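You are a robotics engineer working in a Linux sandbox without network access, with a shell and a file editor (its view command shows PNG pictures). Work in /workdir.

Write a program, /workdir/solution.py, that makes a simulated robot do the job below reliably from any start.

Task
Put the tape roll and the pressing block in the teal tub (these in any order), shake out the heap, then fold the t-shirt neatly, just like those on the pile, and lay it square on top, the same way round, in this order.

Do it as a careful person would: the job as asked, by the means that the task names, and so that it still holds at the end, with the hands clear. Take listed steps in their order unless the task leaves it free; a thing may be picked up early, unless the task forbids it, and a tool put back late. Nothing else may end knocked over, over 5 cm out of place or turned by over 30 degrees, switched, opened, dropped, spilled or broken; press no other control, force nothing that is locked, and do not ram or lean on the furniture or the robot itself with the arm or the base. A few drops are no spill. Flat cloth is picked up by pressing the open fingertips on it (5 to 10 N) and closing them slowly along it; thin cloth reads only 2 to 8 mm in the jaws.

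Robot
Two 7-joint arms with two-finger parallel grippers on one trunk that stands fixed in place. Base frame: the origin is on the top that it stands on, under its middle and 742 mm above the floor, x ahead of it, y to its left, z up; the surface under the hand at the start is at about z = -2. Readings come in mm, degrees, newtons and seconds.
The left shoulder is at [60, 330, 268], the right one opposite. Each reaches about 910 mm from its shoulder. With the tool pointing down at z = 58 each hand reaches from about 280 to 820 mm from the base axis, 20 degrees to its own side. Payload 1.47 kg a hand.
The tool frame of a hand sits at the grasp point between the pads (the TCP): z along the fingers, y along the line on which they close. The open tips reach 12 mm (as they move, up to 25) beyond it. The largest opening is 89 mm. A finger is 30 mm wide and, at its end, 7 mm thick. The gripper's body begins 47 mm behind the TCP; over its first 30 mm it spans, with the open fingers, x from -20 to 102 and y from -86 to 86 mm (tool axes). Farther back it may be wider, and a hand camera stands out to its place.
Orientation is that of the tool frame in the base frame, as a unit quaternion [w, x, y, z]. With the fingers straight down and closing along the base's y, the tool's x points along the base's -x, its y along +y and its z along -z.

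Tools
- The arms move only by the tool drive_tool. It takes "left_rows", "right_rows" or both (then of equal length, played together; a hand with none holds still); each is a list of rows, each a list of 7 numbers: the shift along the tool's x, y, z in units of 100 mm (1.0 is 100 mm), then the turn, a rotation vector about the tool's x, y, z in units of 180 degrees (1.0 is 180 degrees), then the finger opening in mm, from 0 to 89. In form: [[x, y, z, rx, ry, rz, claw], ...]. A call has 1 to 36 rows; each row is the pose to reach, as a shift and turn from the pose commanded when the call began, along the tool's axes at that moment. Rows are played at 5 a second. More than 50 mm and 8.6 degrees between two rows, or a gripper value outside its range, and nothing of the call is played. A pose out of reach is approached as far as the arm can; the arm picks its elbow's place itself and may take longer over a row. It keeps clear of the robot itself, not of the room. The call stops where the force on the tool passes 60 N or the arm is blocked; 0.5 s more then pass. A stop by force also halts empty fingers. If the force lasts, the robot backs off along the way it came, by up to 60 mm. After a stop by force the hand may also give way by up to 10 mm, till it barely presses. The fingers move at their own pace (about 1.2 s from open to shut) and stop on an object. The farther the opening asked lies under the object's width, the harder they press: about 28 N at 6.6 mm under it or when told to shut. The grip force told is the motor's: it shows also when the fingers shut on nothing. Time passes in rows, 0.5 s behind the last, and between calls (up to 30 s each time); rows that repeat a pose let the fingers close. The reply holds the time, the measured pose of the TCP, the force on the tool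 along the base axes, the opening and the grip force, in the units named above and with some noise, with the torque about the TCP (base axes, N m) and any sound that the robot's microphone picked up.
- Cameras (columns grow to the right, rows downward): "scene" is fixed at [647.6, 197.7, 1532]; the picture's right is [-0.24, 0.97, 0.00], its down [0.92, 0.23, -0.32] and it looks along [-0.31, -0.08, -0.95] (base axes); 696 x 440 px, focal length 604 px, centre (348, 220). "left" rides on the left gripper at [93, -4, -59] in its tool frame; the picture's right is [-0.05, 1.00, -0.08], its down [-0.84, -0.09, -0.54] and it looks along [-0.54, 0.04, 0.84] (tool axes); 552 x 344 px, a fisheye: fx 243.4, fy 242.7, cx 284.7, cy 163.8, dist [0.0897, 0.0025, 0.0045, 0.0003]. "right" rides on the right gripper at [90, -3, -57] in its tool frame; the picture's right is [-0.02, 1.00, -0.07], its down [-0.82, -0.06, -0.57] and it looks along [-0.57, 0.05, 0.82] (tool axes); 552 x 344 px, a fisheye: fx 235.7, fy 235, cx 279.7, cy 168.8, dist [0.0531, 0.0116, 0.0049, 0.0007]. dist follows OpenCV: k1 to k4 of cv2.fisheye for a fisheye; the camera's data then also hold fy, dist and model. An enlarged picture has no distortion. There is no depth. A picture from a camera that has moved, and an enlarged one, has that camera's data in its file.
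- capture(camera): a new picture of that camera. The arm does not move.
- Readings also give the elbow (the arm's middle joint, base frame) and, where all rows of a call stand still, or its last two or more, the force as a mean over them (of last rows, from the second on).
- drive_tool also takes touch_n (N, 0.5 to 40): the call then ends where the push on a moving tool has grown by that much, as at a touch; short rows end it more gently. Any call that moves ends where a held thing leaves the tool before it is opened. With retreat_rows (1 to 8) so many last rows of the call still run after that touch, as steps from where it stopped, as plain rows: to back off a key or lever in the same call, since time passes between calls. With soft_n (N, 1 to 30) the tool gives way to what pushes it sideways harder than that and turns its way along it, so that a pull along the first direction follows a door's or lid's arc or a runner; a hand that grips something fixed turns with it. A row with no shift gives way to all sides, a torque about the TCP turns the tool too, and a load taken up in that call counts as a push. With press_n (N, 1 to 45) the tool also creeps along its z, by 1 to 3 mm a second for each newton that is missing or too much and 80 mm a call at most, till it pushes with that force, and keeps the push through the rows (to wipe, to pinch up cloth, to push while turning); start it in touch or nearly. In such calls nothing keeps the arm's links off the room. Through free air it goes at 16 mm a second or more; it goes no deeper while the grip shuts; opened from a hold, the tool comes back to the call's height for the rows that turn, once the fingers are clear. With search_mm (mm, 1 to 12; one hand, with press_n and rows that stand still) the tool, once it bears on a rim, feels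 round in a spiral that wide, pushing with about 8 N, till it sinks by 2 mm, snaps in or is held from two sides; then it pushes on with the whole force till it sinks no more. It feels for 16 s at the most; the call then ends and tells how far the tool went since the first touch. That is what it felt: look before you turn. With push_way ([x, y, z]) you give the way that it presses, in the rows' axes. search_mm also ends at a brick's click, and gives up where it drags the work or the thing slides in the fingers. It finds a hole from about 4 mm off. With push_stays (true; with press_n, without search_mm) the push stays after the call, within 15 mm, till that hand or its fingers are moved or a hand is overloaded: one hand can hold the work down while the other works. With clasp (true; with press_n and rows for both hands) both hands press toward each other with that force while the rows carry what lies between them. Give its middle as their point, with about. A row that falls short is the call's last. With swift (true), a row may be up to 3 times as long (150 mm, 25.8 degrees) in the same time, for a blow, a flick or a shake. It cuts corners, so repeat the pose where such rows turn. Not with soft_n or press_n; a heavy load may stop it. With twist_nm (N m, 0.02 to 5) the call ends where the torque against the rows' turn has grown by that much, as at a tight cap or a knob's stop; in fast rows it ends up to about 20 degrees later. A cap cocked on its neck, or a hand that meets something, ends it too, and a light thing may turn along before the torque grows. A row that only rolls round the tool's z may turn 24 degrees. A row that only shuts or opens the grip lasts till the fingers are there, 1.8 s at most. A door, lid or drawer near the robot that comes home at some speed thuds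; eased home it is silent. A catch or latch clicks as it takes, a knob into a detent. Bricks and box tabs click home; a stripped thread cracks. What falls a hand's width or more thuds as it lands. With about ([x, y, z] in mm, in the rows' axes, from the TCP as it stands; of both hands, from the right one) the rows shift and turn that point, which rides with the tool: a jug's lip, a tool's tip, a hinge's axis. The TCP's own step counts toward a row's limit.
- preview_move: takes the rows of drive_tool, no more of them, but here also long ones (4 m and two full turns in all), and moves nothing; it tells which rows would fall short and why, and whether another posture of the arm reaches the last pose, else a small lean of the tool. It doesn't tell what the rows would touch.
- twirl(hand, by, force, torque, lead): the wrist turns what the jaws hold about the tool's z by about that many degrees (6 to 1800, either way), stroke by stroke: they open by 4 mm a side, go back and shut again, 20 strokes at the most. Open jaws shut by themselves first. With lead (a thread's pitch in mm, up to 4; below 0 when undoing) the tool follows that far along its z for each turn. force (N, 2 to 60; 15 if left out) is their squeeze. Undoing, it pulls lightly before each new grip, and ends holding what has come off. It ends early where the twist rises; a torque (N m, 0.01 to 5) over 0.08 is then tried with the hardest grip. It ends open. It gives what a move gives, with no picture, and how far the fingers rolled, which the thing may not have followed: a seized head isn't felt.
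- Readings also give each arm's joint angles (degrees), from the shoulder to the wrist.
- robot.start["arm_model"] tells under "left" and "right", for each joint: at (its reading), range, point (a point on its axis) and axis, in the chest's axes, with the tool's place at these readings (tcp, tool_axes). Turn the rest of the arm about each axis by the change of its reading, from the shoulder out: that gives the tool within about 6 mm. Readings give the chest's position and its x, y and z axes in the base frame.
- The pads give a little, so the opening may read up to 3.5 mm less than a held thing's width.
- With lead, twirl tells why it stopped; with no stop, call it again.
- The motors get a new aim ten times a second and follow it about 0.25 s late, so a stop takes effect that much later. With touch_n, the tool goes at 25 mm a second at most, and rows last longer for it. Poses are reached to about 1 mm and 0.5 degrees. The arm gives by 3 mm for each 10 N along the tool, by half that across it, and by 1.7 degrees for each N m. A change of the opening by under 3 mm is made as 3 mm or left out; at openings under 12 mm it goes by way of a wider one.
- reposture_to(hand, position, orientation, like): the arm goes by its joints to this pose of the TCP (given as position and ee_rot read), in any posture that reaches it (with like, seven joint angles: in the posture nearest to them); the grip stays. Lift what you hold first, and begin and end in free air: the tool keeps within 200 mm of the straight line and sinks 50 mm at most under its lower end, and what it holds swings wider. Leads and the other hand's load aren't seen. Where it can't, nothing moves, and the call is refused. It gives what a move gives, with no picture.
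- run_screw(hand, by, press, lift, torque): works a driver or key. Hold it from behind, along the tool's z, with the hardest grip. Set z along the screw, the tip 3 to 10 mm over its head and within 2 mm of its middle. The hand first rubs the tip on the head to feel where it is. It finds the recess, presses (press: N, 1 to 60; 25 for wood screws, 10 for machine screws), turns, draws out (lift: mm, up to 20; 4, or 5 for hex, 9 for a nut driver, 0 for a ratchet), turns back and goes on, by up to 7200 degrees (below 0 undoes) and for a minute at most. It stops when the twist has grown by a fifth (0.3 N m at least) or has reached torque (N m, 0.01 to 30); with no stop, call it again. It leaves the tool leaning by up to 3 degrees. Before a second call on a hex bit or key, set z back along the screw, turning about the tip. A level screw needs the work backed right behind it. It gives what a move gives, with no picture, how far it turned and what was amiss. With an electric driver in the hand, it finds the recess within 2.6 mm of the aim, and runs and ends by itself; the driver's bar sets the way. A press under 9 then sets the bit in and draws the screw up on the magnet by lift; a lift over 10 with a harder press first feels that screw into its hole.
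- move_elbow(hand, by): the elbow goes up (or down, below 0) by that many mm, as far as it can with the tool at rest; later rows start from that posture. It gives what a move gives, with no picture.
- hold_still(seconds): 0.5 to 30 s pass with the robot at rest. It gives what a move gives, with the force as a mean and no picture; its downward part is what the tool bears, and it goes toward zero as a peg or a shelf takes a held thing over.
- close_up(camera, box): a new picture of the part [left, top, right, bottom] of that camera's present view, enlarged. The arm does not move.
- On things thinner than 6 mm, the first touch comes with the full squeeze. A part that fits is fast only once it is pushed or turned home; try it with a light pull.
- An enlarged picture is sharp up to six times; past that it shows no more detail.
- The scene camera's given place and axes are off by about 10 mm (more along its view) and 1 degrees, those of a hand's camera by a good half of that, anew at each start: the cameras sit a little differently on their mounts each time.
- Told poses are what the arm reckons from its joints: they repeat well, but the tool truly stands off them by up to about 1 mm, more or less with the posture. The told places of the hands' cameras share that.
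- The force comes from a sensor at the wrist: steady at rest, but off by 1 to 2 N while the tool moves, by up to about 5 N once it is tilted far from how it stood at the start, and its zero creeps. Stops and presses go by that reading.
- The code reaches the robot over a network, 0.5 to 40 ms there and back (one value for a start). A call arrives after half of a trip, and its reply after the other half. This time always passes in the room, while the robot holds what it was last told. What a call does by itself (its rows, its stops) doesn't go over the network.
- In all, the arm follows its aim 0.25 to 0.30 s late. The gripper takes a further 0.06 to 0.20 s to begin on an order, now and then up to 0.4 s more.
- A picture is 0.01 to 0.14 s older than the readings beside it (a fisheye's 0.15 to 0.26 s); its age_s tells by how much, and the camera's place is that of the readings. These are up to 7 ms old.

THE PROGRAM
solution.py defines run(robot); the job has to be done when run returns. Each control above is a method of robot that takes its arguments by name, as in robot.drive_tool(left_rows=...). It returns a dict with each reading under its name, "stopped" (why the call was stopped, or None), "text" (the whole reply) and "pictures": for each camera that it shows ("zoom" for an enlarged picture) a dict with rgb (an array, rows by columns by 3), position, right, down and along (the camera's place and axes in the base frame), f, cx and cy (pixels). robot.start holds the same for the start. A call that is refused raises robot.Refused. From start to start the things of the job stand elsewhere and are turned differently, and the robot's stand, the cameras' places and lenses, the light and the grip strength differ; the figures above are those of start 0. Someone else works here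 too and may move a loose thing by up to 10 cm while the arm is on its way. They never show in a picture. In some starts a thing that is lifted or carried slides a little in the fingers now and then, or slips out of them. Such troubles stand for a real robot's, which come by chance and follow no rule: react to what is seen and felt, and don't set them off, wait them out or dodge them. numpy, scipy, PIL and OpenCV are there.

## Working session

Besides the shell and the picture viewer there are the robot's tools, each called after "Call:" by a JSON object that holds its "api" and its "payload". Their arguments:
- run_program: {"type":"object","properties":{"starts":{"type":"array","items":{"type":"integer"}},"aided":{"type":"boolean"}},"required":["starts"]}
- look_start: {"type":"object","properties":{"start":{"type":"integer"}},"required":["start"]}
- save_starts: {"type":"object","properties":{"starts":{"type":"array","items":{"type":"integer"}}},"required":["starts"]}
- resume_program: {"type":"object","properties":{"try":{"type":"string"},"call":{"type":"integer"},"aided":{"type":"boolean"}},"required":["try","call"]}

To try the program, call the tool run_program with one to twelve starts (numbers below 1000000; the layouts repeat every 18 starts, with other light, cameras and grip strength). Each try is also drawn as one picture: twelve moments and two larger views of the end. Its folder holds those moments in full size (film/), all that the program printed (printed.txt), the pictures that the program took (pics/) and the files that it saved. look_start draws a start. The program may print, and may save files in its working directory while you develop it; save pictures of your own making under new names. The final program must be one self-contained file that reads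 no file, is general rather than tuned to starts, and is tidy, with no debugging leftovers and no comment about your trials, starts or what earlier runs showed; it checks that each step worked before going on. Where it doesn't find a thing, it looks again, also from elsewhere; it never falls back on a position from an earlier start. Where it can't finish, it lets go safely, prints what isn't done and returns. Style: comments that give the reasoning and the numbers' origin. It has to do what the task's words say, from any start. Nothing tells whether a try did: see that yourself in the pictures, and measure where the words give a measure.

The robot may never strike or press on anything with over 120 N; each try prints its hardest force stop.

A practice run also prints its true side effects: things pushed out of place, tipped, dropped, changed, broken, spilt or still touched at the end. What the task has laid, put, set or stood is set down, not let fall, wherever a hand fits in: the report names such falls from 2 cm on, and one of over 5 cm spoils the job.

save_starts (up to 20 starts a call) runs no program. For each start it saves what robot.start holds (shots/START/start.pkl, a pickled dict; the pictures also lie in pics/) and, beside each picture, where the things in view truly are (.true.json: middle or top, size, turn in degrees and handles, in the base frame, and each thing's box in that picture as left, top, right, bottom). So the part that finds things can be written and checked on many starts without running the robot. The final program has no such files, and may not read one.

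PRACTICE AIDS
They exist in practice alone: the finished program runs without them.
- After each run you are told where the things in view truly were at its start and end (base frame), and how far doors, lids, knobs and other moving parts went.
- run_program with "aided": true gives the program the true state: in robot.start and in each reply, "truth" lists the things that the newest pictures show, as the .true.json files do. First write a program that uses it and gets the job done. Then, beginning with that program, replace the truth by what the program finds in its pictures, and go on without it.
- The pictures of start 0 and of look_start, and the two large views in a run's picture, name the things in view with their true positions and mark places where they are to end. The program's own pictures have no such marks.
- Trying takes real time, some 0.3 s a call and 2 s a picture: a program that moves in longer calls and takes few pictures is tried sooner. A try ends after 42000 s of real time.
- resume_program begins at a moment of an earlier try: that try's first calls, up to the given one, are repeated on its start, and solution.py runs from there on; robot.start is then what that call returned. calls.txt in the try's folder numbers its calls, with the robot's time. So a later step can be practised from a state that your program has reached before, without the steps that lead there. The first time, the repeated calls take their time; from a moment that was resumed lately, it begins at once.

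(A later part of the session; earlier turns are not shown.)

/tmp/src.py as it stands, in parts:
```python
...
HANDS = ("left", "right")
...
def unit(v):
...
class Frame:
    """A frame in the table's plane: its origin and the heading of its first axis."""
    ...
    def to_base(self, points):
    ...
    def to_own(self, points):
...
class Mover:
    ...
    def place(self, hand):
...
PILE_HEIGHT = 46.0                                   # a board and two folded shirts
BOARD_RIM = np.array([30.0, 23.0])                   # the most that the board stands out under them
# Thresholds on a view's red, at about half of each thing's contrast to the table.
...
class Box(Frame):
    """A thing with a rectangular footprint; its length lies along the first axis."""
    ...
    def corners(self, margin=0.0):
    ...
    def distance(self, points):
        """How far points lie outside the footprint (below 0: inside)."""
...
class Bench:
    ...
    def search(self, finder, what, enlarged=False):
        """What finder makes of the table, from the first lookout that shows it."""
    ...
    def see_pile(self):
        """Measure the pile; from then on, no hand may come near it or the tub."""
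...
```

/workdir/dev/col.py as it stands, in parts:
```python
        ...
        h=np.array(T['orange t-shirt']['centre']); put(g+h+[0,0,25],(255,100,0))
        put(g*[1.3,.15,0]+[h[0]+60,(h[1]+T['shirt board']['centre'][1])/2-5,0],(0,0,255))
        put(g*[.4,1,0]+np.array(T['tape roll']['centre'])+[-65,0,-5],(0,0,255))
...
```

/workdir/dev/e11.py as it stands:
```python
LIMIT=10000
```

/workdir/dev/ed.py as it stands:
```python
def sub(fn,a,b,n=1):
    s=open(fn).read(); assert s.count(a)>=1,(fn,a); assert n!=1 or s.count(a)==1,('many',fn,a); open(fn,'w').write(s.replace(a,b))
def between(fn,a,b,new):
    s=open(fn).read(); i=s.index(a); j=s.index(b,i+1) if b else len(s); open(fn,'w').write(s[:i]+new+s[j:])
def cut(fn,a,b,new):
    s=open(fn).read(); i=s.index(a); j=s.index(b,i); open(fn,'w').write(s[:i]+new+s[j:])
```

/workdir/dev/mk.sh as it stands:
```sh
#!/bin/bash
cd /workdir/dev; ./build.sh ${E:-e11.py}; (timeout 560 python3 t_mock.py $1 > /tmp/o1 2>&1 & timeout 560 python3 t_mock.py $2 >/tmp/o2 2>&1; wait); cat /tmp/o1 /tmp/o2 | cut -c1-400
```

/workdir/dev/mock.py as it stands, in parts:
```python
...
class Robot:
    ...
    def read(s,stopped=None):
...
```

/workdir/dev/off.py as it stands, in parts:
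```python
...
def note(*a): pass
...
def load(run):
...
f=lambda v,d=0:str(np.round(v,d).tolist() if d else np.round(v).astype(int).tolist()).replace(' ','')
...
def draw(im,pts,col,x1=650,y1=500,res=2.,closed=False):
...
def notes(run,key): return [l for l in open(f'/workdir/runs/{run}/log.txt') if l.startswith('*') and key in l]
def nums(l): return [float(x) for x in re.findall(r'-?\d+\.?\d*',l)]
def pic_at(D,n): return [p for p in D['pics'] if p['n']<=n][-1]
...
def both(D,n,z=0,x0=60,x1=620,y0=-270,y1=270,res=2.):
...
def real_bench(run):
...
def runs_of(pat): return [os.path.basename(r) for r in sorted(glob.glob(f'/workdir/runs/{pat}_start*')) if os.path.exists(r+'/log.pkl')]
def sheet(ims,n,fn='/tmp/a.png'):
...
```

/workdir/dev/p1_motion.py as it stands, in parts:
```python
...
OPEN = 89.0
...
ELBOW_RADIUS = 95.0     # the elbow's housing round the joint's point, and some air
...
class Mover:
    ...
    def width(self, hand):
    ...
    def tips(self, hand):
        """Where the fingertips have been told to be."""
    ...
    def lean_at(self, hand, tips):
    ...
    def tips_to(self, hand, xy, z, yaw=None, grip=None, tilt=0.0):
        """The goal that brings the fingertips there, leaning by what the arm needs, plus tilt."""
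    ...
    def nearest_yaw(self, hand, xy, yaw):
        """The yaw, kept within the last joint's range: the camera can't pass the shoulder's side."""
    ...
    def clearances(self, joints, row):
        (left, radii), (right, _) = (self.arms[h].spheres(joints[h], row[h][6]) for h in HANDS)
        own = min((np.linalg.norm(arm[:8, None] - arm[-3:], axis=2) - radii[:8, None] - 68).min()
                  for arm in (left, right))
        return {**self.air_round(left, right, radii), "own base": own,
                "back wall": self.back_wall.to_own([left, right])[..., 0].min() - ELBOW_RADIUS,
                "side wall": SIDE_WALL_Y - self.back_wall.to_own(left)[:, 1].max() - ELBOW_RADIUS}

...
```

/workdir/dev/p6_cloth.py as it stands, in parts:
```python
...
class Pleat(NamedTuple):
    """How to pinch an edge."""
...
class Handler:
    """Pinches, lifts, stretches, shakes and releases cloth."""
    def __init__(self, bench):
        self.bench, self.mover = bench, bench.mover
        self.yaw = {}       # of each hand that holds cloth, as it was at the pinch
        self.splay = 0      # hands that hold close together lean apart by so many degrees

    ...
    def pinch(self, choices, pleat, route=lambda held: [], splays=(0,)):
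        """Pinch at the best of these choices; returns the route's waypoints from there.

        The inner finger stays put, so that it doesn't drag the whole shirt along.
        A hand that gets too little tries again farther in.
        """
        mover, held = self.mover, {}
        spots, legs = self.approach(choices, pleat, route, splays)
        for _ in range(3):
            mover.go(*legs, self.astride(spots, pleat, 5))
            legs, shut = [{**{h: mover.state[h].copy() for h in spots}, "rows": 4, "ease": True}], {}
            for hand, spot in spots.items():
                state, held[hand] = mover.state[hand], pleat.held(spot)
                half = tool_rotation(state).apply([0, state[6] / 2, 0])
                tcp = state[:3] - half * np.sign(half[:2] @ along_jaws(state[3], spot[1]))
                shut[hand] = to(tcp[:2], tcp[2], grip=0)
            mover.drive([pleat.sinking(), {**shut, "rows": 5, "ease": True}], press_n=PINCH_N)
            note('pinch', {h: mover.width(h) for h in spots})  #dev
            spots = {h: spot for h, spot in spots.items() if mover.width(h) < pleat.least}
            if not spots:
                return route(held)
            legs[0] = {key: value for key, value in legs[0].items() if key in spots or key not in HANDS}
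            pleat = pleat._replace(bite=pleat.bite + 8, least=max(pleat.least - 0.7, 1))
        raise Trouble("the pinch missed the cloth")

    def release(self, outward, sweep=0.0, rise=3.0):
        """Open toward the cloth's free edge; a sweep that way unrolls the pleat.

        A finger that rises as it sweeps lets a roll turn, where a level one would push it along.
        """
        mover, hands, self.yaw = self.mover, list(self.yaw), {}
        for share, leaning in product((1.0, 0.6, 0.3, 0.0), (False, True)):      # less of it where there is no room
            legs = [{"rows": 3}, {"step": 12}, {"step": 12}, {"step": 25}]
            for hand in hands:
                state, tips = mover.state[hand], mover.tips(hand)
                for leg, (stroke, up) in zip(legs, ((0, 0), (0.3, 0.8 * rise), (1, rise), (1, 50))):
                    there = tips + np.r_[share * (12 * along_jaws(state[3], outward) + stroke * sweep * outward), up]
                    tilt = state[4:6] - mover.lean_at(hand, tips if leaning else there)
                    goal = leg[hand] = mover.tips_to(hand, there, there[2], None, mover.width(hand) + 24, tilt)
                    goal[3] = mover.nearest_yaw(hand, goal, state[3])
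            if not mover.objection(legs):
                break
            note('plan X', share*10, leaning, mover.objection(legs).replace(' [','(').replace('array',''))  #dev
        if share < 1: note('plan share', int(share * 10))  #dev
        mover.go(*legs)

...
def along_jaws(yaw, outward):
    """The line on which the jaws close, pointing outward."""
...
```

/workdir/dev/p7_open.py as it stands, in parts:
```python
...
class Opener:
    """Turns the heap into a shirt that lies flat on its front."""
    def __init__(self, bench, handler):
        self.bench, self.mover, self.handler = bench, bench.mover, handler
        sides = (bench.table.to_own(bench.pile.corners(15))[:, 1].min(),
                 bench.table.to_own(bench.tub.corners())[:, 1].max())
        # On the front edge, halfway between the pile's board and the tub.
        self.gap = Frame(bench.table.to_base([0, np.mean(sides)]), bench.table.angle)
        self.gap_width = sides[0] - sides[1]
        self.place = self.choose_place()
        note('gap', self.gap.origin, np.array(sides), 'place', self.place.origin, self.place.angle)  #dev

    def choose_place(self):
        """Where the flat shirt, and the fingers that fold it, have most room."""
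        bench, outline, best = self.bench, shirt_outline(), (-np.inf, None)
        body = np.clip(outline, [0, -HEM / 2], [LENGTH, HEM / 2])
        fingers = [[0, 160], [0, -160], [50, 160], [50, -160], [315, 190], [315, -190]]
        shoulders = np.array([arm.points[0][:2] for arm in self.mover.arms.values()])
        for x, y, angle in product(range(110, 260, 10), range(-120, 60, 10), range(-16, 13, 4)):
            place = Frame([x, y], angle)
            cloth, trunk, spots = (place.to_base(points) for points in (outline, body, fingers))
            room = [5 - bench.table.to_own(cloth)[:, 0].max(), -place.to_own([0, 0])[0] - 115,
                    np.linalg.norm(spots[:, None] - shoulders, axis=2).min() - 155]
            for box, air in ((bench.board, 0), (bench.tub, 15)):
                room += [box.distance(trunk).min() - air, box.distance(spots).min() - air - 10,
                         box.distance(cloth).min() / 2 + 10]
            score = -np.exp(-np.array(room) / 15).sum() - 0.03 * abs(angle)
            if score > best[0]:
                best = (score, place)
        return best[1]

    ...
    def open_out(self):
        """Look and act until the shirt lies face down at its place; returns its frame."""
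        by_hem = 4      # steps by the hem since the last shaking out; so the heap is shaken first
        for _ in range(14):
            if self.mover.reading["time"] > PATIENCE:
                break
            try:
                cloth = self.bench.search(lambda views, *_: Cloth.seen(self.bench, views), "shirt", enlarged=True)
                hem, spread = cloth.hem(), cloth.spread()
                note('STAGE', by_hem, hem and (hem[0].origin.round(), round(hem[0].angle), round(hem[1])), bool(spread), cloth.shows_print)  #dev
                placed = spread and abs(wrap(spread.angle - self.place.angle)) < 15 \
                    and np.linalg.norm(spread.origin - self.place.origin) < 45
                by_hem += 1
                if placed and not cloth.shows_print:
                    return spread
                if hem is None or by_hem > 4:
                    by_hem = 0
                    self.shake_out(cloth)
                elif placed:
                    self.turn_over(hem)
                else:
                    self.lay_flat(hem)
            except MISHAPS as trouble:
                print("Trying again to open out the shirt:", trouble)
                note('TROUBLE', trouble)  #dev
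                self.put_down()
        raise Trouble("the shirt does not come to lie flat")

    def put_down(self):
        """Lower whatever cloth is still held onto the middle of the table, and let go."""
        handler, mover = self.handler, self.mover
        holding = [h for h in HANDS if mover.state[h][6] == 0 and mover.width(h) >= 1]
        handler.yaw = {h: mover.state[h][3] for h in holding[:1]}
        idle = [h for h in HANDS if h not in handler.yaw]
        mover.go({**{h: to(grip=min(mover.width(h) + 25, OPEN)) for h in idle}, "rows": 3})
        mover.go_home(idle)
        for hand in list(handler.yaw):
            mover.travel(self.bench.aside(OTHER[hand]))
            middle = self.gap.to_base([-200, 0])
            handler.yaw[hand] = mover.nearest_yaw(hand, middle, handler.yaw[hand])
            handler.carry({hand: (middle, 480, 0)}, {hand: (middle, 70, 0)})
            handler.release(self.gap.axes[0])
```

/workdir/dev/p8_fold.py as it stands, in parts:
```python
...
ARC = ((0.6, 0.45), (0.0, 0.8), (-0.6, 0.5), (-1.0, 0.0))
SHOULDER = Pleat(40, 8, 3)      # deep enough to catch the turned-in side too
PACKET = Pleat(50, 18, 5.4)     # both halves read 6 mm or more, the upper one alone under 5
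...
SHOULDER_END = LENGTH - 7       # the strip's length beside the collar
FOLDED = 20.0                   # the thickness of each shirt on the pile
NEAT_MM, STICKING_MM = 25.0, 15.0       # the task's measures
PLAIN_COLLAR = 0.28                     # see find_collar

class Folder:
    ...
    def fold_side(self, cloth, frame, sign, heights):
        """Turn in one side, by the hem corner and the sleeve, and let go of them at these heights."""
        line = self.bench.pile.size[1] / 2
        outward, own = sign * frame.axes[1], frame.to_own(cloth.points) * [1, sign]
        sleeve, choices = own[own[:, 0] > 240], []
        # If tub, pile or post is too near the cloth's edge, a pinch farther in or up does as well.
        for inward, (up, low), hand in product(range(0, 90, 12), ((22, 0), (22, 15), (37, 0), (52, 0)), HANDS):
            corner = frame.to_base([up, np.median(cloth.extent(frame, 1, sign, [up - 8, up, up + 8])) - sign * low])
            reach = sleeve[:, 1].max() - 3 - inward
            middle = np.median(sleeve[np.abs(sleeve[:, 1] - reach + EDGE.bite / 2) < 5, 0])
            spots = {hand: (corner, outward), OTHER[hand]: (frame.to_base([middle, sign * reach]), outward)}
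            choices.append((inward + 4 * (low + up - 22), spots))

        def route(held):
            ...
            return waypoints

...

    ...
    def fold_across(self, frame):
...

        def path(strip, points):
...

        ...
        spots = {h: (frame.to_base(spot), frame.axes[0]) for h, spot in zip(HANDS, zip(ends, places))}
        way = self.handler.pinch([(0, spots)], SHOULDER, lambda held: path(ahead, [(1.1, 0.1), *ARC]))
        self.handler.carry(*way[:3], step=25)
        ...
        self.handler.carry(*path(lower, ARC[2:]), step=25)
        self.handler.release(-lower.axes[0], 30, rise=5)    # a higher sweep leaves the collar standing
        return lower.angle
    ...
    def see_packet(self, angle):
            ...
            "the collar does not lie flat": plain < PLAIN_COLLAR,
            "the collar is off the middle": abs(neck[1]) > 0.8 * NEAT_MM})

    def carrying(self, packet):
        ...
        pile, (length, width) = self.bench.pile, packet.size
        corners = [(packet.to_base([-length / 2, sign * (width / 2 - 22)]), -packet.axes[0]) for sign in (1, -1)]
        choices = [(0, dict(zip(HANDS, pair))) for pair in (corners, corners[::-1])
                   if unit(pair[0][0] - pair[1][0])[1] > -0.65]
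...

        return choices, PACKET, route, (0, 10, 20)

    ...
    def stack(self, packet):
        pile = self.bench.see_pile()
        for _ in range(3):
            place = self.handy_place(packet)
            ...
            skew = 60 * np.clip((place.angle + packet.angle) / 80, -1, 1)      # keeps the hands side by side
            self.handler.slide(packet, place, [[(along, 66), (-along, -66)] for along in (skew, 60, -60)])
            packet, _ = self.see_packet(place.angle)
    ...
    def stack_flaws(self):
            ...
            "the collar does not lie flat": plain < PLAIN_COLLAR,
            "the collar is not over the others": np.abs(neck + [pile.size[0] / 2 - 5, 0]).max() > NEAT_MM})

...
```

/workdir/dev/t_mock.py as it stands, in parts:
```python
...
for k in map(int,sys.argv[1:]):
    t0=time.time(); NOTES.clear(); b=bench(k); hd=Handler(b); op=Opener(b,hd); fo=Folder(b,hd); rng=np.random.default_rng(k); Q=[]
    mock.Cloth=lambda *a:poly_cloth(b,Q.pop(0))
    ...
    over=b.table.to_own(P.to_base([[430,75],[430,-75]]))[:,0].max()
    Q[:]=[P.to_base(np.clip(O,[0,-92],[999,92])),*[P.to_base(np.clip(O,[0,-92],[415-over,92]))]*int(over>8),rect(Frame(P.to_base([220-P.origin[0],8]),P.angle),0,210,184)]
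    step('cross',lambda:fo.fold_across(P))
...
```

```bash
cd /workdir/dev; cat cross.py | head -20; cat > crs.py <<'E'
from off import *
for b in sys.argv[1:]:
  for run in runs_of(b):
    L=open(f'/workdir/runs/{run}/log.txt').read().split('\n')
    for i,l in enumerate(L):
        if ' ends ' not in l or not l.startswith('*'): continue
        P=[x for x in L[i:] if 'STAGE packet' in x]
        if not P: continue
        C=[x for x in L[i:] if x.startswith('  #')]; j=min(k for k,x in enumerate(C) if 'release' in x)
        rt=[int(re.search(r'\|(\d+)',x).group(1)) for x in C[j-1:j+2]]; w=lambda x:','.join(re.findall(r' w([\d.]+)',x))
        pk=nums(P[0]); F=Frame(pk[1:3],pk[3]); hp=np.array([nums(x) for x in re.findall(r'[lr]\[(.*?)\]',C[j-1])]); lo=[x for x in L[i:] if ' lower ' in x]
        print(b,run[9:],w(C[j-1]),f(np.diff(rt)),'hands',f(F.to_own(hp).ravel()),'low',f(F.to_own(nums(lo[0])[4:6])) if lo else '','size',f(pk[4:6]),'neck',f(pk[7:10]))
E
python3 crs.py 017 020
```

```text
from off import *
for run in runs_of(sys.argv[1]):
    L=open(f'/workdir/runs/{run}/log.txt').read().split('\n')
    I=[i for i,l in enumerate(L) if l.startswith('*') and ' ends ' in l]
    for i0 in I:
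        n=nums([l for l in L[:i0] if 'STAGE strip' in l][-1]); F=Frame(n[1:3],n[3]); out=[f'a{n[3]:.0f}']
        for l in L[i0+1:]:
            if l.startswith('*'):
                if 'STAGE' in l: 
                    if 'packet' in l: q=nums(l); out.append(f'=> a{q[3]:.0f} w{q[5]:.0f} collar{q[8]:.0f}')
                    break
                if ' plan ' in l: out.append(re.sub(r"'\w+': ",'',l.split('plan ')[1])[:30])
                continue
            m=re.search(r'l\[(\S+)\]F\S+ w(\S+) r\[(\S+)\]F\S+ w(\S+).* T (\S+) (\S+) \S+ \S+ n(\S+) o\S+ h(\d+)',l)
            if not m: continue
            k=l.split()[2]
            if k in('drive<carry','drive<release','drive<pinch'):
                if k=='drive<pinch' and float(m[2])>20: continue
                out.append(f"{k[6]}: L{f(F.to_own(nums(m[1])))} R{f(F.to_own(nums(m[3])))} "+(f"w{m[2]},{m[4]} " if k[6]=='p' else '')+f"n{f(F.to_own(nums(m[7])))} h{f(F.to_own((np.array(nums(m[5]))+nums(m[6]))/2))}")
        print(run[-2:],' '.join(out))
017 36 4.8,4.0 [66,23] hands [41,75,49,-81] low  size [223,199] neck [-101,-15,64]
017 37 4.8,4.0 [62,20] hands [45,79,47,-76] low  size [224,195] neck [-118,1,68]
017 38 4.0,4.8 [74,14] hands [55,75,44,-78] low  size [224,201] neck [-87,-12,37]
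017 41 4.8,4.8 [59,18] hands [54,82,53,-71] low  size [225,193] neck [-112,5,76]
017 41 4.8,5.5 [64,27] hands [46,70,54,-85] low  size [221,195] neck [-113,-10,55]
017 42 4.0,4.8 [68,8] hands [34,66,45,-84] low  size [210,211] neck [-106,-15,60]
017 44 4.9,5.7 [64,10] hands [53,79,48,-79] low  size [223,197] neck [-112,-3,55]
017 45 5.0,4.3 [73,19] hands [42,65,39,-76] low  size [214,180] neck [-105,-22,66]
017 46 5.6,5.2 [66,5] hands [32,73,38,-69] low  size [208,185] neck [-102,17,49]
017 48 4.8,4.8 [69,3] hands [34,80,36,-70] low  size [212,192] neck [-105,5,33]
017 49 4.4,4.4 [70,10] hands [26,76,32,-80] low  size [214,196] neck [-124,20,35]
017 49 4.8,4.4 [72,28] hands [26,81,33,-71] low  size [206,194] neck [-113,30,42]
017 50 4.8,4.1 [75,16] hands [61,83,58,-72] low  size [234,197] neck [-111,-14,62]
020 75 4.8,4.0 [62,14] hands [44,73,36,-74] low [0,0] size [201,191] neck [-99,-16,39]
020 75 5.3,4.8 [53,6] hands [54,73,45,-74] low [10,-1] size [211,190] neck [-91,-26,43]
020 76 4.7,5.9 [69,26] hands [38,81,43,-67] low [1,5] size [201,199] neck [-111,-15,20]
020 76 4.3,2.8 [63,2] hands [36,82,38,-77] low [-2,3] size [212,202] neck [-108,-4,67]
020 77 6.0,6.0 [62,10] hands [48,75,43,-74] low [6,-1] size [211,194] neck [-106,-7,60]
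020 79 4.9,4.9 [101,2] hands [61,71,56,-67] low [18,2] size [217,180] neck [-97,-4,46]
020 82 4.3,4.1 [69,16] hands [45,79,55,-73] low [10,2] size [207,199] neck [-99,6,36]
020 83 4.1,4.1 [71,18] hands [53,80,56,-72] low [14,5] size [212,197] neck [-94,5,49]
020 84 4.9,3.1 [63,44] hands [64,85,51,-62] low [18,15] size [218,203] neck [-103,-4,60]
020 86 4.8,4.0 [67,10] hands [50,78,40,-72] low [4,5] size [211,196] neck [-84,-31,22]
020 87 5.3,3.6 [68,17] hands [47,73,42,-72] low [4,1] size [212,190] neck [-109,-17,43]
020 87 4.3,5.9 [54,16] hands [56,74,53,-75] low [13,0] size [217,198] neck [-111,-8,51]
020 88 4.1,4.1 [73,2] hands [45,79,40,-70] low [2,4] size [206,203] neck [-105,16,57]
020 91 4.8,5.3 [60,11] hands [44,77,52,-76] low [8,0] size [212,196] neck [-105,3,58]
020 92 4.7,4.7 [66,14] hands [48,72,45,-70] low [7,1] size [203,182] neck [-88,-3,36]
```

```bash
cd /workdir/dev; python3 - <<'E'
from off import *
for run in runs_of('020'):
    D=load(run)
    for l in notes(run,'STAGE packet')+notes(run,'STAGE stacked'):
        n=nums(l); t=pic_at(D,n[0])['things']['orange t-shirt']
        if 'packet' in l: F=Frame(n[1:3],n[3])
        else: p=nums([x for x in notes(run,' pile [') if nums(x)[0]<n[0]][-1]); F=Frame(Frame(p[1:3],p[3]).to_base([-107,0]),p[3])
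        print(run[9:],l.split()[3][:2],f(F.to_own(t['own_corners'][:2]).ravel()),f(F.to_own(t['neck'])),round(t['top_z']),end=' | ')
run='020_start84'; D=load(run); P=[p for p in D['pics'] if p['n']<=298][-2:]
sheet([cv2.resize(p['pic']['rgb'],None,fx=.6,fy=.6,interpolation=cv2.INTER_AREA) for p in P],2)
E
echo; grep -B7 -A1 "short by" ../runs/020_start87/log.txt | grep -v option | sed 's/ T .*//' | cut -c1-140 | head -9; grep -A3 NOWAY ../runs/020_start82/log.txt | grep '^\*' | cut -c1-260; grep -B14 NOWAY ../runs/020_start82/log.txt | grep -E "STAGE|lowest|drive" | sed 's/ T .*//'| cut -c1-120
```

```text
75 pa [4,-31,8,44] [15,-6] 51 | 75 pa [15,-38,12,38] [5,-7] 39 | 75 st [-10,-100,-26,-20] [-21,-79] 75 | 76 pa [5,-30,3,40] [30,8] 51 | 76 pa [0,-37,2,46] [11,3] 37 | 76 st [-28,-33,-34,51] [-27,1] 75 | 77 pa [7,-31,5,44] [1,-3] 33 | 77 st [12,-31,18,48] [11,-3] 76 | 79 pa [17,-32,21,28] [2,2] 38 | 79 st [45,-34,28,31] [15,5] 81 | 82 pa [9,-38,8,47] [7,12] 40 | 82 st [3,-42,-27,55] [-22,8] 76 | 83 pa [18,-28,20,36] [2,-1] 45 | 83 st [28,-33,26,37] [13,-4] 77 | 84 pa [10,-15,24,55] [5,-1] 34 | 84 st [16,-15,27,55] [-14,-30] 112 | 86 pa [-1,-39,9,40] [36,-6] 51 | 87 pa [5,-39,8,32] [-1,-6] 45 | 87 pa [12,-29,17,36] [3,-8] 31 | 88 pa [14,-43,5,35] [2,6] 43 | 91 pa [11,-32,6,41] [5,5] 36 | 91 pa [11,-34,4,40] [4,3] 35 | 91 st [28,-40,21,39] [36,-1] 81 | 92 pa [5,-30,5,31] [4,8] 51 | 92 st [-24,-184,-49,-102] [-41,-132] 74 | 
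* #260 pinch {'left': 5.6, 'right': 7.3}
  #261 587.2|5112 drive<carry l[381,461,264]F0,0,0 w5.6 r[418,331,237]F0,0,1 w6.9  
  #262 589.0|5179 drive<put_down l[381,461,264]F0,0,0 w5.6 r[417,330,237]F0,0,1 w31.7  
  #263 592.4|5294 drive<reach l[381,461,264]F0,0,0 w5.6 r[437,-191,253]F0,0,0 w31.7  
  #264 594.0|5338 drive<travel l[381,461,264]F0,0,0 w5.6 r[411,-341,246]F0,0,0 w31.7  
  #265 599.4|5504 drive<carry l[378,20,86]F0,0,1 w5.6 r[411,-340,246]F0,0,0 w31.7  
  #266 602.2|5586 drive<release l[390,19,136]F0,0,0 w29.7 r[411,-340,246]F0,0,0 w31.7  
* #266 TROUBLE a move fell short by 21 mm
  #267 604.0|5598 drive<reach l[437,189,253]F0,0,0 w29.7 r[437,-190,253]F0,0,0 w31.7  
* #334 NOWAY pile too close at [array([185., 103.,  53., 232.]), array([ 148., -174.,   53., -277.])] G2 post's plate too close at [array([161., 106.,  27.,  42.]), array([ 123., -169.,   27., -276.])] G2 pile too close at [array([161., 106.,  27., 262.]), arr
* #334 TROUBLE the arms have no room to take the cloth there
* #339 NOWAY G2 pile too close at [array([161., 108.,  27., 262.]), array([ 123., -171.,   26., -277.])] G2 post's plate too close at [array([161., 108.,  27.,  42.]), array([ 123., -171.,   26., -277.])] G1 tub too close at [array([434.,  27.,  28., 266.]), a
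* #339 TROUBLE the arms have no room to take the cloth there
* #334 STAGE 0 (array([ 435., -114.]), 177, 312) False False
  #335 720.8|8267 drive<put_down l[324,150,429]F2,0,0 w88.4 r[323,-150,430]F0,1,0 w88.7  
  #336 722.5|8268 drive<reach l[358,190,254]F1,0,0 w88.4 r[357,-189,254]F0,0,0 w88.7  
  #337 724.1|8269 drive<travel l[324,150,429]F2,0,0 w88.4 r[323,-150,429]F0,1,0 w88.7  
* #339 STAGE 1 (array([ 434., -116.]), 176, 316) False False
```

View /tmp/a.png

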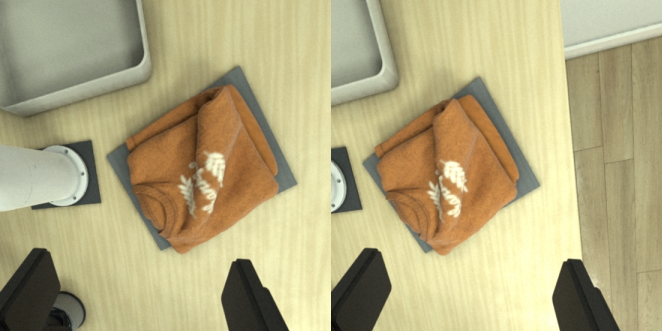

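```bash
cd /workdir/dev; python3 - <<'E'
from off import *
D=load('020_start87'); print(D['calls'][260][3]['text'][:900].replace('\n','; '))
for run in runs_of('020')+runs_of('017'):
    D=load(run); last=None
    for p in D['pics']:
        t=p['things'].get('shirt board')
        if not t: continue
        c=np.array(t['centre'])
        if last is not None and np.linalg.norm(c-last[1])>2: print(run,last[0],p['n'],f(c-last[1]),[c[1][2] for c in D['calls'][last[0]:p['n']] if c[1][1]=='pinch'][:1])
        last=(p['n'],c)
E
grep -E "plan|option" ../runs/020_start87/log.txt | awk '{n=substr($2,2)+0} n>=250&&n<=260' | sed 's/array//g; s/\.//g; s/ \+/ /g' | cut -c1-130 | head -8
```

```text
time: 587.2; left_position: [380.6, 461.4, 263.9]; left_ee_rot: [-0.031, -0.678, 0.731, -0.067]; left_contact_force: [0.1, -0.2, -0.1]; left_ft_torque: [0.04, 0.01, -0.04]; left_gripper_width: 5.6; left_grasp_force: 20.9; left_joint angles: [20.5, -33.2, -39.7, 134.4, -12.7, 72.2, -104.8]; left_elbow: [-47.1, 406.1, 534.7]; right_position: [417.5, 331.4, 237.1]; right_ee_rot: [-0.219, 0.865, -0.449, -0.045]; right_contact_force: [0.1, -0.3, 0.7]; right_ft_torque: [-0.05, 0.07, 0.01]; right_gripper_width: 6.9; right_grasp_force: 20.6; right_joint angles: [53.8, 40.3, 9.9, 67.9, -0.3, 47.0, 115.0]; right_elbow: [188.1, -140.1, 457.9]; left joints allow a turn about the tool's z of: [130.0, -310.0]; right joints allow a turn about the tool's z of: [70.0, -310.0]; chest position: [0.0, 0.0, 268.2]; chest axes: [[1.0, 0.0001, 0.0], [-0.0001, 1.0, 0.0], [0.0, 0.0, 1.0]]
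020_start79 191 203 [11,-18,0] ['fold_side']
020_start82 163 175 [0,-14,0] ['fold_side']
020_start82 359 373 [-1,2,0] ['take_hem']
020_start82 377 389 [1,-11,0] ['fold_side']
017_start46 166 178 [0,-12,0] ['fold_side']
* #255 option 2 [277, -263] 0 side wall too close at [([383, 467, 258, 285]), ([ 416, 324, 256, -255])]
* #255 option 11 [277, -253] 0 side wall too close at [([383, 467, 258, 285]), ([ 416, 324, 256, -245])]
* #255 option 12 [267, -263] 0 side wall too close at [([383, 467, 258, 275]), ([ 416, 324, 256, -255])]
* #255 option 12 [277, -263] 10 side wall too close at [([381, 434, 258, 284]), ([ 415, 283, 255, -256])]
* #255 option 12 [277, -273] 0 side wall too close at [([383, 467, 258, 285]), ([ 416, 324, 256, -265])]
* #255 option 12 [287, -263] 0 side wall too close at [([383, 467, 258, 295]), ([ 416, 324, 256, -255])]
* #255 option 21 [267, -253] 0 side wall too close at [([383, 467, 258, 275]), ([ 416, 324, 256, -245])]
* #255 option 22 [277, -253] 10 side wall too close at [([381, 434, 258, 284]), ([ 415, 283, 255, -246])]
```

```bash
cd /workdir/dev; python3 - <<'E'
from off import *
ims=[]
for run,a in (('020_start79',191),('020_start82',163),('020_start82',377),('017_start46',166)):
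    D=load(run); t=pic_at(D,a)['things']['shirt board']; B=Box(t['centre'],t['yaw'],t['size'][:2],0); b=real_bench(run); im=np.ascontiguousarray(both(D,a,5,60,620,-330,400,2.5))
    draw(im,B.corners(),(255,255,255),620,400,2.5,True); draw(im,b.board.corners(),(0,255,0),620,400,2.5,True); draw(im,b.tub.corners(),(0,255,0),620,400,2.5,True)
    print(run,f(t['size']),[l.split('plan')[1].strip() for l in notes(run,' plan ') if a<=nums(l)[0]<a+5])
    for c in D['calls'][a:a+12]:
        if c[1][1]=='pinch':
            r=c[3]; o=[]
            for h in HANDS:
                R=Rotation.from_quat(np.roll(r[h+'_ee_rot'],-1)); w=r[h+'_gripper_width']/2+7; q=np.array(r[h+'_position'])+R.apply([[15,w,22],[-15,w,22],[-15,-w,22],[15,-w,22]]); draw(im,q,(0,255,255),620,400,2.5,True)
                o.append((round(B.distance(q).min()),round(q[:,2].min()-b.level),r[h+'_gripper_width']))
            print('  ',o)
    ims.append(im)
sheet(ims,4)
E
```

```text
020_start79 [236,250,8] ["31 {'right': -182, 'left': 178}"]
   [(-8, 11, 36.0), (33, 10, 36.0)]
   [(25, 10, 5.9), (37, 5, 3.2)]
020_start82 [210,273,8] ["196 {'left': 188, 'right': -192}"]
   [(-15, 11, 35.7), (24, 11, 36.0)]
   [(16, 10, 2.9), (27, 4, 2.9)]
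020_start82 [210,273,8] ["196 {'left': 190, 'right': -190}"]
   [(-22, 10, 35.7), (31, 11, 35.7)]
   [(9, 10, 3.2), (33, 4, 3.2)]
017_start46 [210,273,8] ["196 {'left': 188, 'right': -192}"]
   [(-18, 9, 36.4), (17, 10, 35.6)]
   [(13, 9, 2.8), (20, 4, 2.8)]
```

View /tmp/a.png

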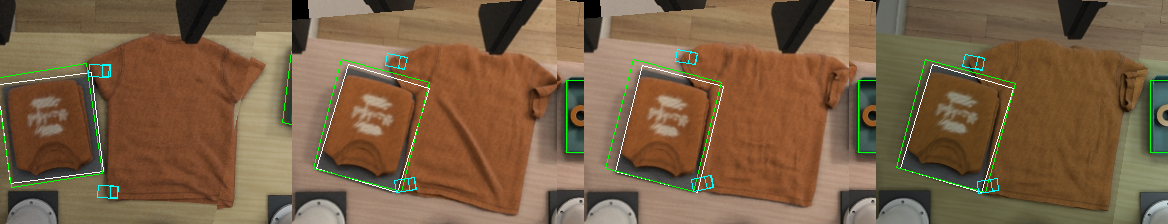

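```bash
cd /workdir/dev; mkdir -p old/b020; cp p*.py old/b020/; python3 - <<'E'
from ed import *
sub('p6_cloth.py','''        self.splay = 0      # hands''','''        self.bite = 0.0     # how much cloth the last pinch took in
        self.splay = 0      # hands''')
sub('p6_cloth.py','''            note('pinch', {h''','''            self.bite = pleat.bite
            note('pinch', {h''')
sub('p6_cloth.py','''        A finger that rises as it sweeps lets a roll turn, where a level one would push it along.
        """
        mover, hands, self.yaw = self.mover, list(self.yaw), {}
''','''        The jaws open wider than their bite, or the pleat would wedge between them and come along.
        A finger that rises as it sweeps lets a roll turn, where a level one would push it along.
        """
        mover, hands, self.yaw = self.mover, list(self.yaw), {}
''')
cut('p6_cloth.py','''                state, tips = mover.state[hand], mover.tips(hand)
                for leg, (stroke''','''                    goal[3] = mover.nearest_yaw(hand, goal, state[3])''','''                state, tips = mover.state[hand], mover.tips(hand)
                shift = self.bite / 2 * along_jaws(state[3], outward)
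                for leg, (stroke, up) in zip(legs, ((0, 0), (0.3, 0.8 * rise), (1, rise), (1, 50))):
                    there = tips + np.r_[share * (shift + stroke * sweep * outward), up]
                    tilt = state[4:6] - mover.lean_at(hand, tips if leaning else there)
                    goal = leg[hand] = mover.tips_to(hand, there, there[2], None, mover.width(hand) + self.bite, tilt)
''')
sub('p6_cloth.py','''legs = [{"rows": 3}, {"step": 12}, {"step": 12}, {"step": 25}]''','''legs = [{"rows": int(self.bite / 11) + 1, "ease": True}, {"step": 12}, {"step": 12}, {"step": 25}]''')
sub('p7_open.py','min(mover.width(h) + 25, OPEN)','min(mover.width(h) + 50, OPEN)')
sub('p1_motion.py','''SIDE_WALL_Y - self.back_wall.to_own(left)[:, 1].max() - ELBOW_RADIUS}''','''SIDE_WALL_Y - (self.back_wall.to_own(left)[:, 1] + radii).max() - 15}''')
E
python3 - <<'E'
import sys; sys.path.insert(0,'/workdir/dev')
from off import *
# fingertip length against opening, from the pinches: tcp height at open vs shut isn't logged, so use the table's truth in earlier experiments
D=load('020_start77')
for c in D['calls'][228:230]:
    print(c[1], np.round(np.array(c[2]['left_rows'])*[100,100,100,180,180,180,1],1).tolist()[:9] if 'release' in c[1] else '')
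E
grep -n "TIP" lib0.py old/*.py 2>/dev/null | grep -i "def \|interp" | head
```

```text
['drive', 'carry', 'stack'] 
['drive', 'release', 'stack'] [[-0.0, -4.0, -0.1, 0.0, 0.0, 0.0, 30.8], [-0.0, -8.0, -0.2, 0.0, 0.0, 0.0, 30.8], [-0.0, -12.0, -0.4, 0.0, 0.0, 0.0, 30.8], [-2.3, -18.3, -6.7, 0.0, 0.0, 0.0, 30.8], [-3.7, -25.9, -7.5, 0.0, 0.0, 0.0, 30.8], [-5.2, -33.4, -8.2, 0.0, 0.0, 0.0, 30.8], [-8.8, -32.8, -28.9, 0.0, 0.0, 0.0, 30.8], [-12.4, -32.2, -49.6, 0.0, 0.0, 0.0, 30.8]]
```

```bash
cd /workdir/dev; python3 - <<'E'
from ed import *
sub('p6_cloth.py','''{"rows": int(self.bite / 11) + 1, "ease": True}''','''{"rows": round(self.bite / 13) + 1}''')
sub('p3_things.py','np.array([30.0, 23.0])','np.array([30.0, 26.0])')
cut('p7_open.py','''        sides = (bench.table.to_own''','''    def choose_place''','''        self.gap = self.gap_width = self.place = None

    def measure_room(self):
        """The gap's frame lies on the front edge, halfway between the pile's board and the tub."""
        bench = self.bench
        sides = (bench.table.to_own(bench.see_pile().corners(15))[:, 1].min(),
                 bench.table.to_own(bench.tub.corners())[:, 1].max())
        self.gap = Frame(bench.table.to_base([0, np.mean(sides)]), bench.table.angle)
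        self.gap_width = sides[0] - sides[1]
        self.place = self.choose_place()
        note('gap', self.gap.origin, np.array(sides), 'place', self.place.origin, self.place.angle)  #dev

''')
sub('p7_open.py','''        by_hem = 4      # steps''','''        self.measure_room()
        by_hem = 4      # steps''')
sub('p9_run.py','''    bench.see_pile()
''','')
sub('p8_fold.py','''        line = self.bench.pile.size[1] / 2
        outward''','''        line = (self.bench.pile.size[1] - SPREADING) / 2
        outward''')
sub('p8_fold.py','''FOLDED = 20.0 ''','''SPREADING = 6.0                 # a strip grows wider when it is doubled
FOLDED = 20.0 ''')
sub('p8_fold.py','lambda held: path(ahead, [(1.1, 0.1), *ARC]))','lambda held: path(ahead, [(1.1, 0.1), *ARC]), SPLAYS)')
sub('p8_fold.py','route, (0, 10, 20)','route, SPLAYS')
sub('p8_fold.py','''SHOULDER = Pleat(40''','''SPLAYS = (0, 10, 20)            # see Handler.splay
SHOULDER = Pleat(40''')
sub('p8_fold.py','-lower.axes[0], 30, rise=5)','-lower.axes[0], 34, rise=5)')
sub('p8_fold.py','abs(neck[1]) > 0.8 * NEAT_MM}','abs(neck[1]) > NECK_MM}')
sub('p8_fold.py',', 0]).max() > NEAT_MM})',', 0]).max() > NECK_MM})')
sub('p8_fold.py','''PLAIN_COLLAR = 0.28 ''','''NECK_MM = NEAT_MM + 5                   # a gaping shoulder seam makes the neck look farther off than it is
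PLAIN_COLLAR = 0.28 ''')
sub('t_mock.py','op=Opener(b,hd);','op=Opener(b,hd); op.measure_room();')
sub('t_mock.py','''    Q[:]=[P.to_base(np.clip(O,[0,-92],[999,92])),*[P.to_base(np.clip(O,[0,-92],[415-over,92]))]''','''    w=float(os.environ.get('W',178))/2; Q[:]=[P.to_base(np.clip(O,[0,-w],[999,w])),*[P.to_base(np.clip(O,[0,-w],[415-over,w]))]''')
E
grep -n see_pile mock.py | cut -c1-200; ./build.sh e11.py; cp ../solution.py /tmp/src.py; W=164 ONLY="sides cross stack" ./mk.sh "0 1 2 3 4 5 6 7 8" "9 10 11 12 13 14 15 16 17" | sed 's/cloth [0-9]* //; s/toocloseat[^ ]*//g' | awk '{if(length($0)>190) print substr($0,1,120) "..." substr($0,length($0)-60); else print}'
```

```text
46:    b.set_table(Frame(L[k][0],L[k][1])); b.top=b.pile; b.pile=Box(b.top.to_base([-3,-3]),b.top.angle,(222,192),46); globals()['measure_pile']=lambda *a:b.pile; b.see_pile()
0 cpu 3 t 108 [110.   0.] -12.0 0 31{-192,168} 19{168,-192} 2{258,-282} 2{258,-282} 2{258,-282} 2{258,-282}
1 cpu 43 t 109 [150.  10.] -16.0 0 7{164,-196} 55{164,-196} 2{254,-286} 66{-29,-219} swivel57.0 2{254,-286} 66{-29,-219} 66{-29,-219} X10.0Falsearms X10.0Truearms share6
2 cpu 3 t 107 [110. -20.] 4.0 0 31{-176,184} 43{184,-176} 2{274,-266} 2{274,-266} 2{274,-266} 2{274,-266} X10.0Falsetheleftarmcan'treach(219.395.88.278.]
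3 cpu 2 t 95 [130. -10.] -16.0 0 67{164,-196} 43{164,-196} 2{254,-286} 2{254,-286} 2{254,-286} X10.0Falsebackwall
  TROUBLE stack NOWAY arms [[313,315,161,296],[ 364, 208, 161,-244]] back wall [[296,311,137,296],[ 350, 196, 137,-244]]...2 arms [[293, 6, 44,234],[ 260,-110, 44, -86]] pinch approach
4 cpu 79 t 71 [130. -10.] -16.0 0 7{164,-196} 31{164,-196} 2{254,-286}
5 cpu 16 t 106 [110. -10.] -16.0 0 67{164,-196} 55{164,-196} 2{254,-286} 190{244,-66}10 190{244,-66}10 190{233,-77}10 22...6{208,28}10 swivel-46.0 2{254,-286} 26{208,28}10 26{208,28}10
6 cpu 2 t 96 [170. -10.] -12.0 0 31{168,-192} 43{168,-192} 2{258,-282} 2{258,-282} 2{258,-282}
7 cpu 2 t 96 [120. -30.] 0.0 0 67{180,-180} 7{180,-180} 2{270,-270} 2{270,-270} 2{270,-270} X10.0Falsetheleftarmcan'treach(220.325.87.278.]
8 cpu 2 t 96 [140.   0.] -12.0 0 19{168,-192} 52{168,-202} 2{258,-282} 2{258,-282} 2{258,-282}
9 cpu 2 t 96 [120.   0.] 0.0 0 55{-180,180} 40{180,-190} 2{270,-270} 2{270,-270} 2{270,-270} X10.0Falsetheleftarmcan'treach(206.355.87.283.]
10 cpu 9 t 106 [110. -40.] -8.0 0 256{192,-188} 118{192,-188} 2{262,-278} 2{262,-278} 2{262,-278} 2{262,-278} X10.0Falsetheleftarmcan'treach(244.279.87.255.]
11 cpu 3 t 106 [110. -10.] -16.0 0 55{164,-196} 52{164,-206} 2{254,-286} 2{254,-286} 2{254,-286} 2{254,-286}
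12 cpu 3 t 96 [130. -10.] 0.0 0 43{-180,180} 31{180,-180} 2{270,-270} 2{270,-270} 2{270,-270} X10.0Falsebackwall X10.0Truearms X6.0Falsebackwall share6
13 cpu 3 t 98 [150. -10.] 0.0 0 19{180,-180} 7{180,-180} 2{270,-270} 2{270,-270} 2{270,-270} X10.0Falsebackwall
14 cpu 3 t 107 [110. -20.] -4.0 0 55{176,-184} 52{176,-194} 2{266,-274} 2{266,-274} 2{266,-274} 2{266,-274} X10.0Falsetheleftarmcan'treach(221.309.87.286.] X10.0Truearms share6
15 cpu 3 t 97 [140. -10.] 8.0 0 31{-172,188} 43{188,-172} 2{278,-262} 2{278,-262} 2{278,-262} X10.0Falsebackwall
16 cpu 3 t 107 [110. -10.] 0.0 0 43{-180,180} 42{180,-170} 2{270,-270} 2{270,-270} 2{270,-270} 2{270,-270} X10.0Falsearms X10.0Truearms X6.0Falsearms X6.0Truearms
17 cpu 2 t 97 [150.   0.] -12.0 0 31{168,-192} 16{168,-202} 2{258,-282} 2{258,-282} 2{258,-282}
```

```bash
cd /workdir/dev; python3 - <<'E'
from ed import *
sub('p3_things.py','np.array([30.0, 26.0])                   # the most that the board','np.array([30.0, 23.0])                   # about how far the board')
sub('p8_fold.py','''        corners = [(packet.to_base([-length / 2, sign * (width / 2 - 22)]), -packet.axes[0]) for sign in (1, -1)]
''','''        place = max(width / 2 - 22, ABREAST / 2)
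        corners = [(packet.to_base([-length / 2, sign * place]), -packet.axes[0]) for sign in (1, -1)]
''')
sub('p8_fold.py','''SPLAYS = (0''','''ABREAST = 138.0                 # two hands side by side need about this distance
SPLAYS = (0''')
sub('p8_fold.py','''[[(along, 66), (-along, -66)] for along in (skew, 60, -60)])''','''[[(along, ABREAST / 2), (-along, -ABREAST / 2)]
                                               for along in (skew, 60, -60)])''')
E
for w in 164 186; do W=$w ONLY="stack" ./mk.sh "1 2 3 4 5 7" "9 10 12 13 14 15 16" | sed 's/t [0-9]* cloth.*\] [-0-9.]* 0 //; s/toocloseat[^ ]*//g; s/X[^ ]*False[^ ]*//g' | awk '{if(length($0)>90) print substr($0,1,20) "..." substr($0,length($0)-60); else print}'; done
```

```text
1 cpu 29 41{253,-267...66{-10,-200} swivel19.0 2{254,-286} 41{253,-267} 41{253,-267}
2 cpu 1 2{274,-266} 2{274,-266} 
3 cpu 1 2{254,-286} 2{254,-286} 
4 cpu 1 2{254,-286} 2{254,-286}  X10.0Truearms  share6
5 cpu 5 99{234,-86}1...6{197,17}10 swivel-46.0 2{254,-286} 26{208,28}10 26{208,28}10
7 cpu 1 2{262,-278} 2{262,-278} 
9 cpu 1 2{270,-270} 2{270,-270} 
10 cpu 1 2{262,-278} 2{262,-278} 
12 cpu 1 2{270,-270} 2{270,-270} 
13 cpu 1 2{270,-270} 2{270,-270} 
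14 cpu 1 2{266,-274} 2{266,-274} 
15 cpu 1 2{278,-262} 2{278,-262} 
16 cpu 1 2{270,-270} 2{270,-270}  X10.0Truearms share6
1 cpu 30 41{253,-267...55{-10,-210} swivel19.0 2{254,-286} 41{253,-267} 41{253,-267}
2 cpu 1 2{274,-266} 2{274,-266} 
3 cpu 1 2{254,-286} 2{254,-286} 
4 cpu 1 2{254,-286} 2{254,-286} 
5 cpu 4 68{244,-86}1...1,31}10 186{220,30}10 26{208,28}10 26{197,17}10 68{244,-86}10
7 cpu 1 2{262,-278} 2{262,-278} 
9 cpu 1 2{270,-270} 2{270,-270} 
10 cpu 1 2{262,-278} 2{262,-278} 
12 cpu 1 2{270,-270} 2{270,-270} 
13 cpu 1 2{270,-270} 2{270,-270} 
14 cpu 1 2{266,-274} 2{266,-274} 
15 cpu 1 2{278,-262} 2{278,-262} 
16 cpu 1 2{270,-270} 2{270,-270}  X10.0Truearms share6
```

```bash
cd /workdir/dev; python3 - <<'E'
from ed import *
sub('p6_cloth.py','''                shift = self.bite / 2 * along_jaws(state[3], outward)
''','')
sub('p6_cloth.py','''                    there = tips + np.r_[share * (shift + stroke * sweep * outward), up]
''','''                    shift = self.bite / 2 * along_jaws(state[3], outward) + stroke * sweep * outward
                    there = tips + np.r_[unit(shift) * min(np.linalg.norm(shift), share * (self.bite / 2 + sweep)), up]
''')
sub('p6_cloth.py','product((1.0, 0.6, 0.3, 0.0), (False, True)):      # less','product((1.0, 0.8, 0.55, 0.0), (False, True)):     # less')
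E
echo LIMIT=7000 > e11.py; W=170 ./mk.sh "4 10" "16 2" | sed 's/toocloseat[^ ]*//g' | awk '{print substr($0,1,20) "..." substr($0,length($0)-70)}'
```

```text
4 cpu 5 t 266 cloth ...{254,-286} X10.0Falsebackwall X10.0Truearms X8.0Falsebackwall share8 15
10 cpu 12 t 275 clot...8} 2{262,-278} X10.0Falsetheleftarmcan'treach(246.288.87.255.] 150{255}
16 cpu 6 t 278 cloth...armcan'treach(186.395.88.273.] X10.0Truearms X8.0Falsearms X8.0Truearms
2 cpu 5 t 272 cloth ...6} 2{274,-266} X10.0Falsetheleftarmcan'treach(217.404.88.278.] 151{278}
```

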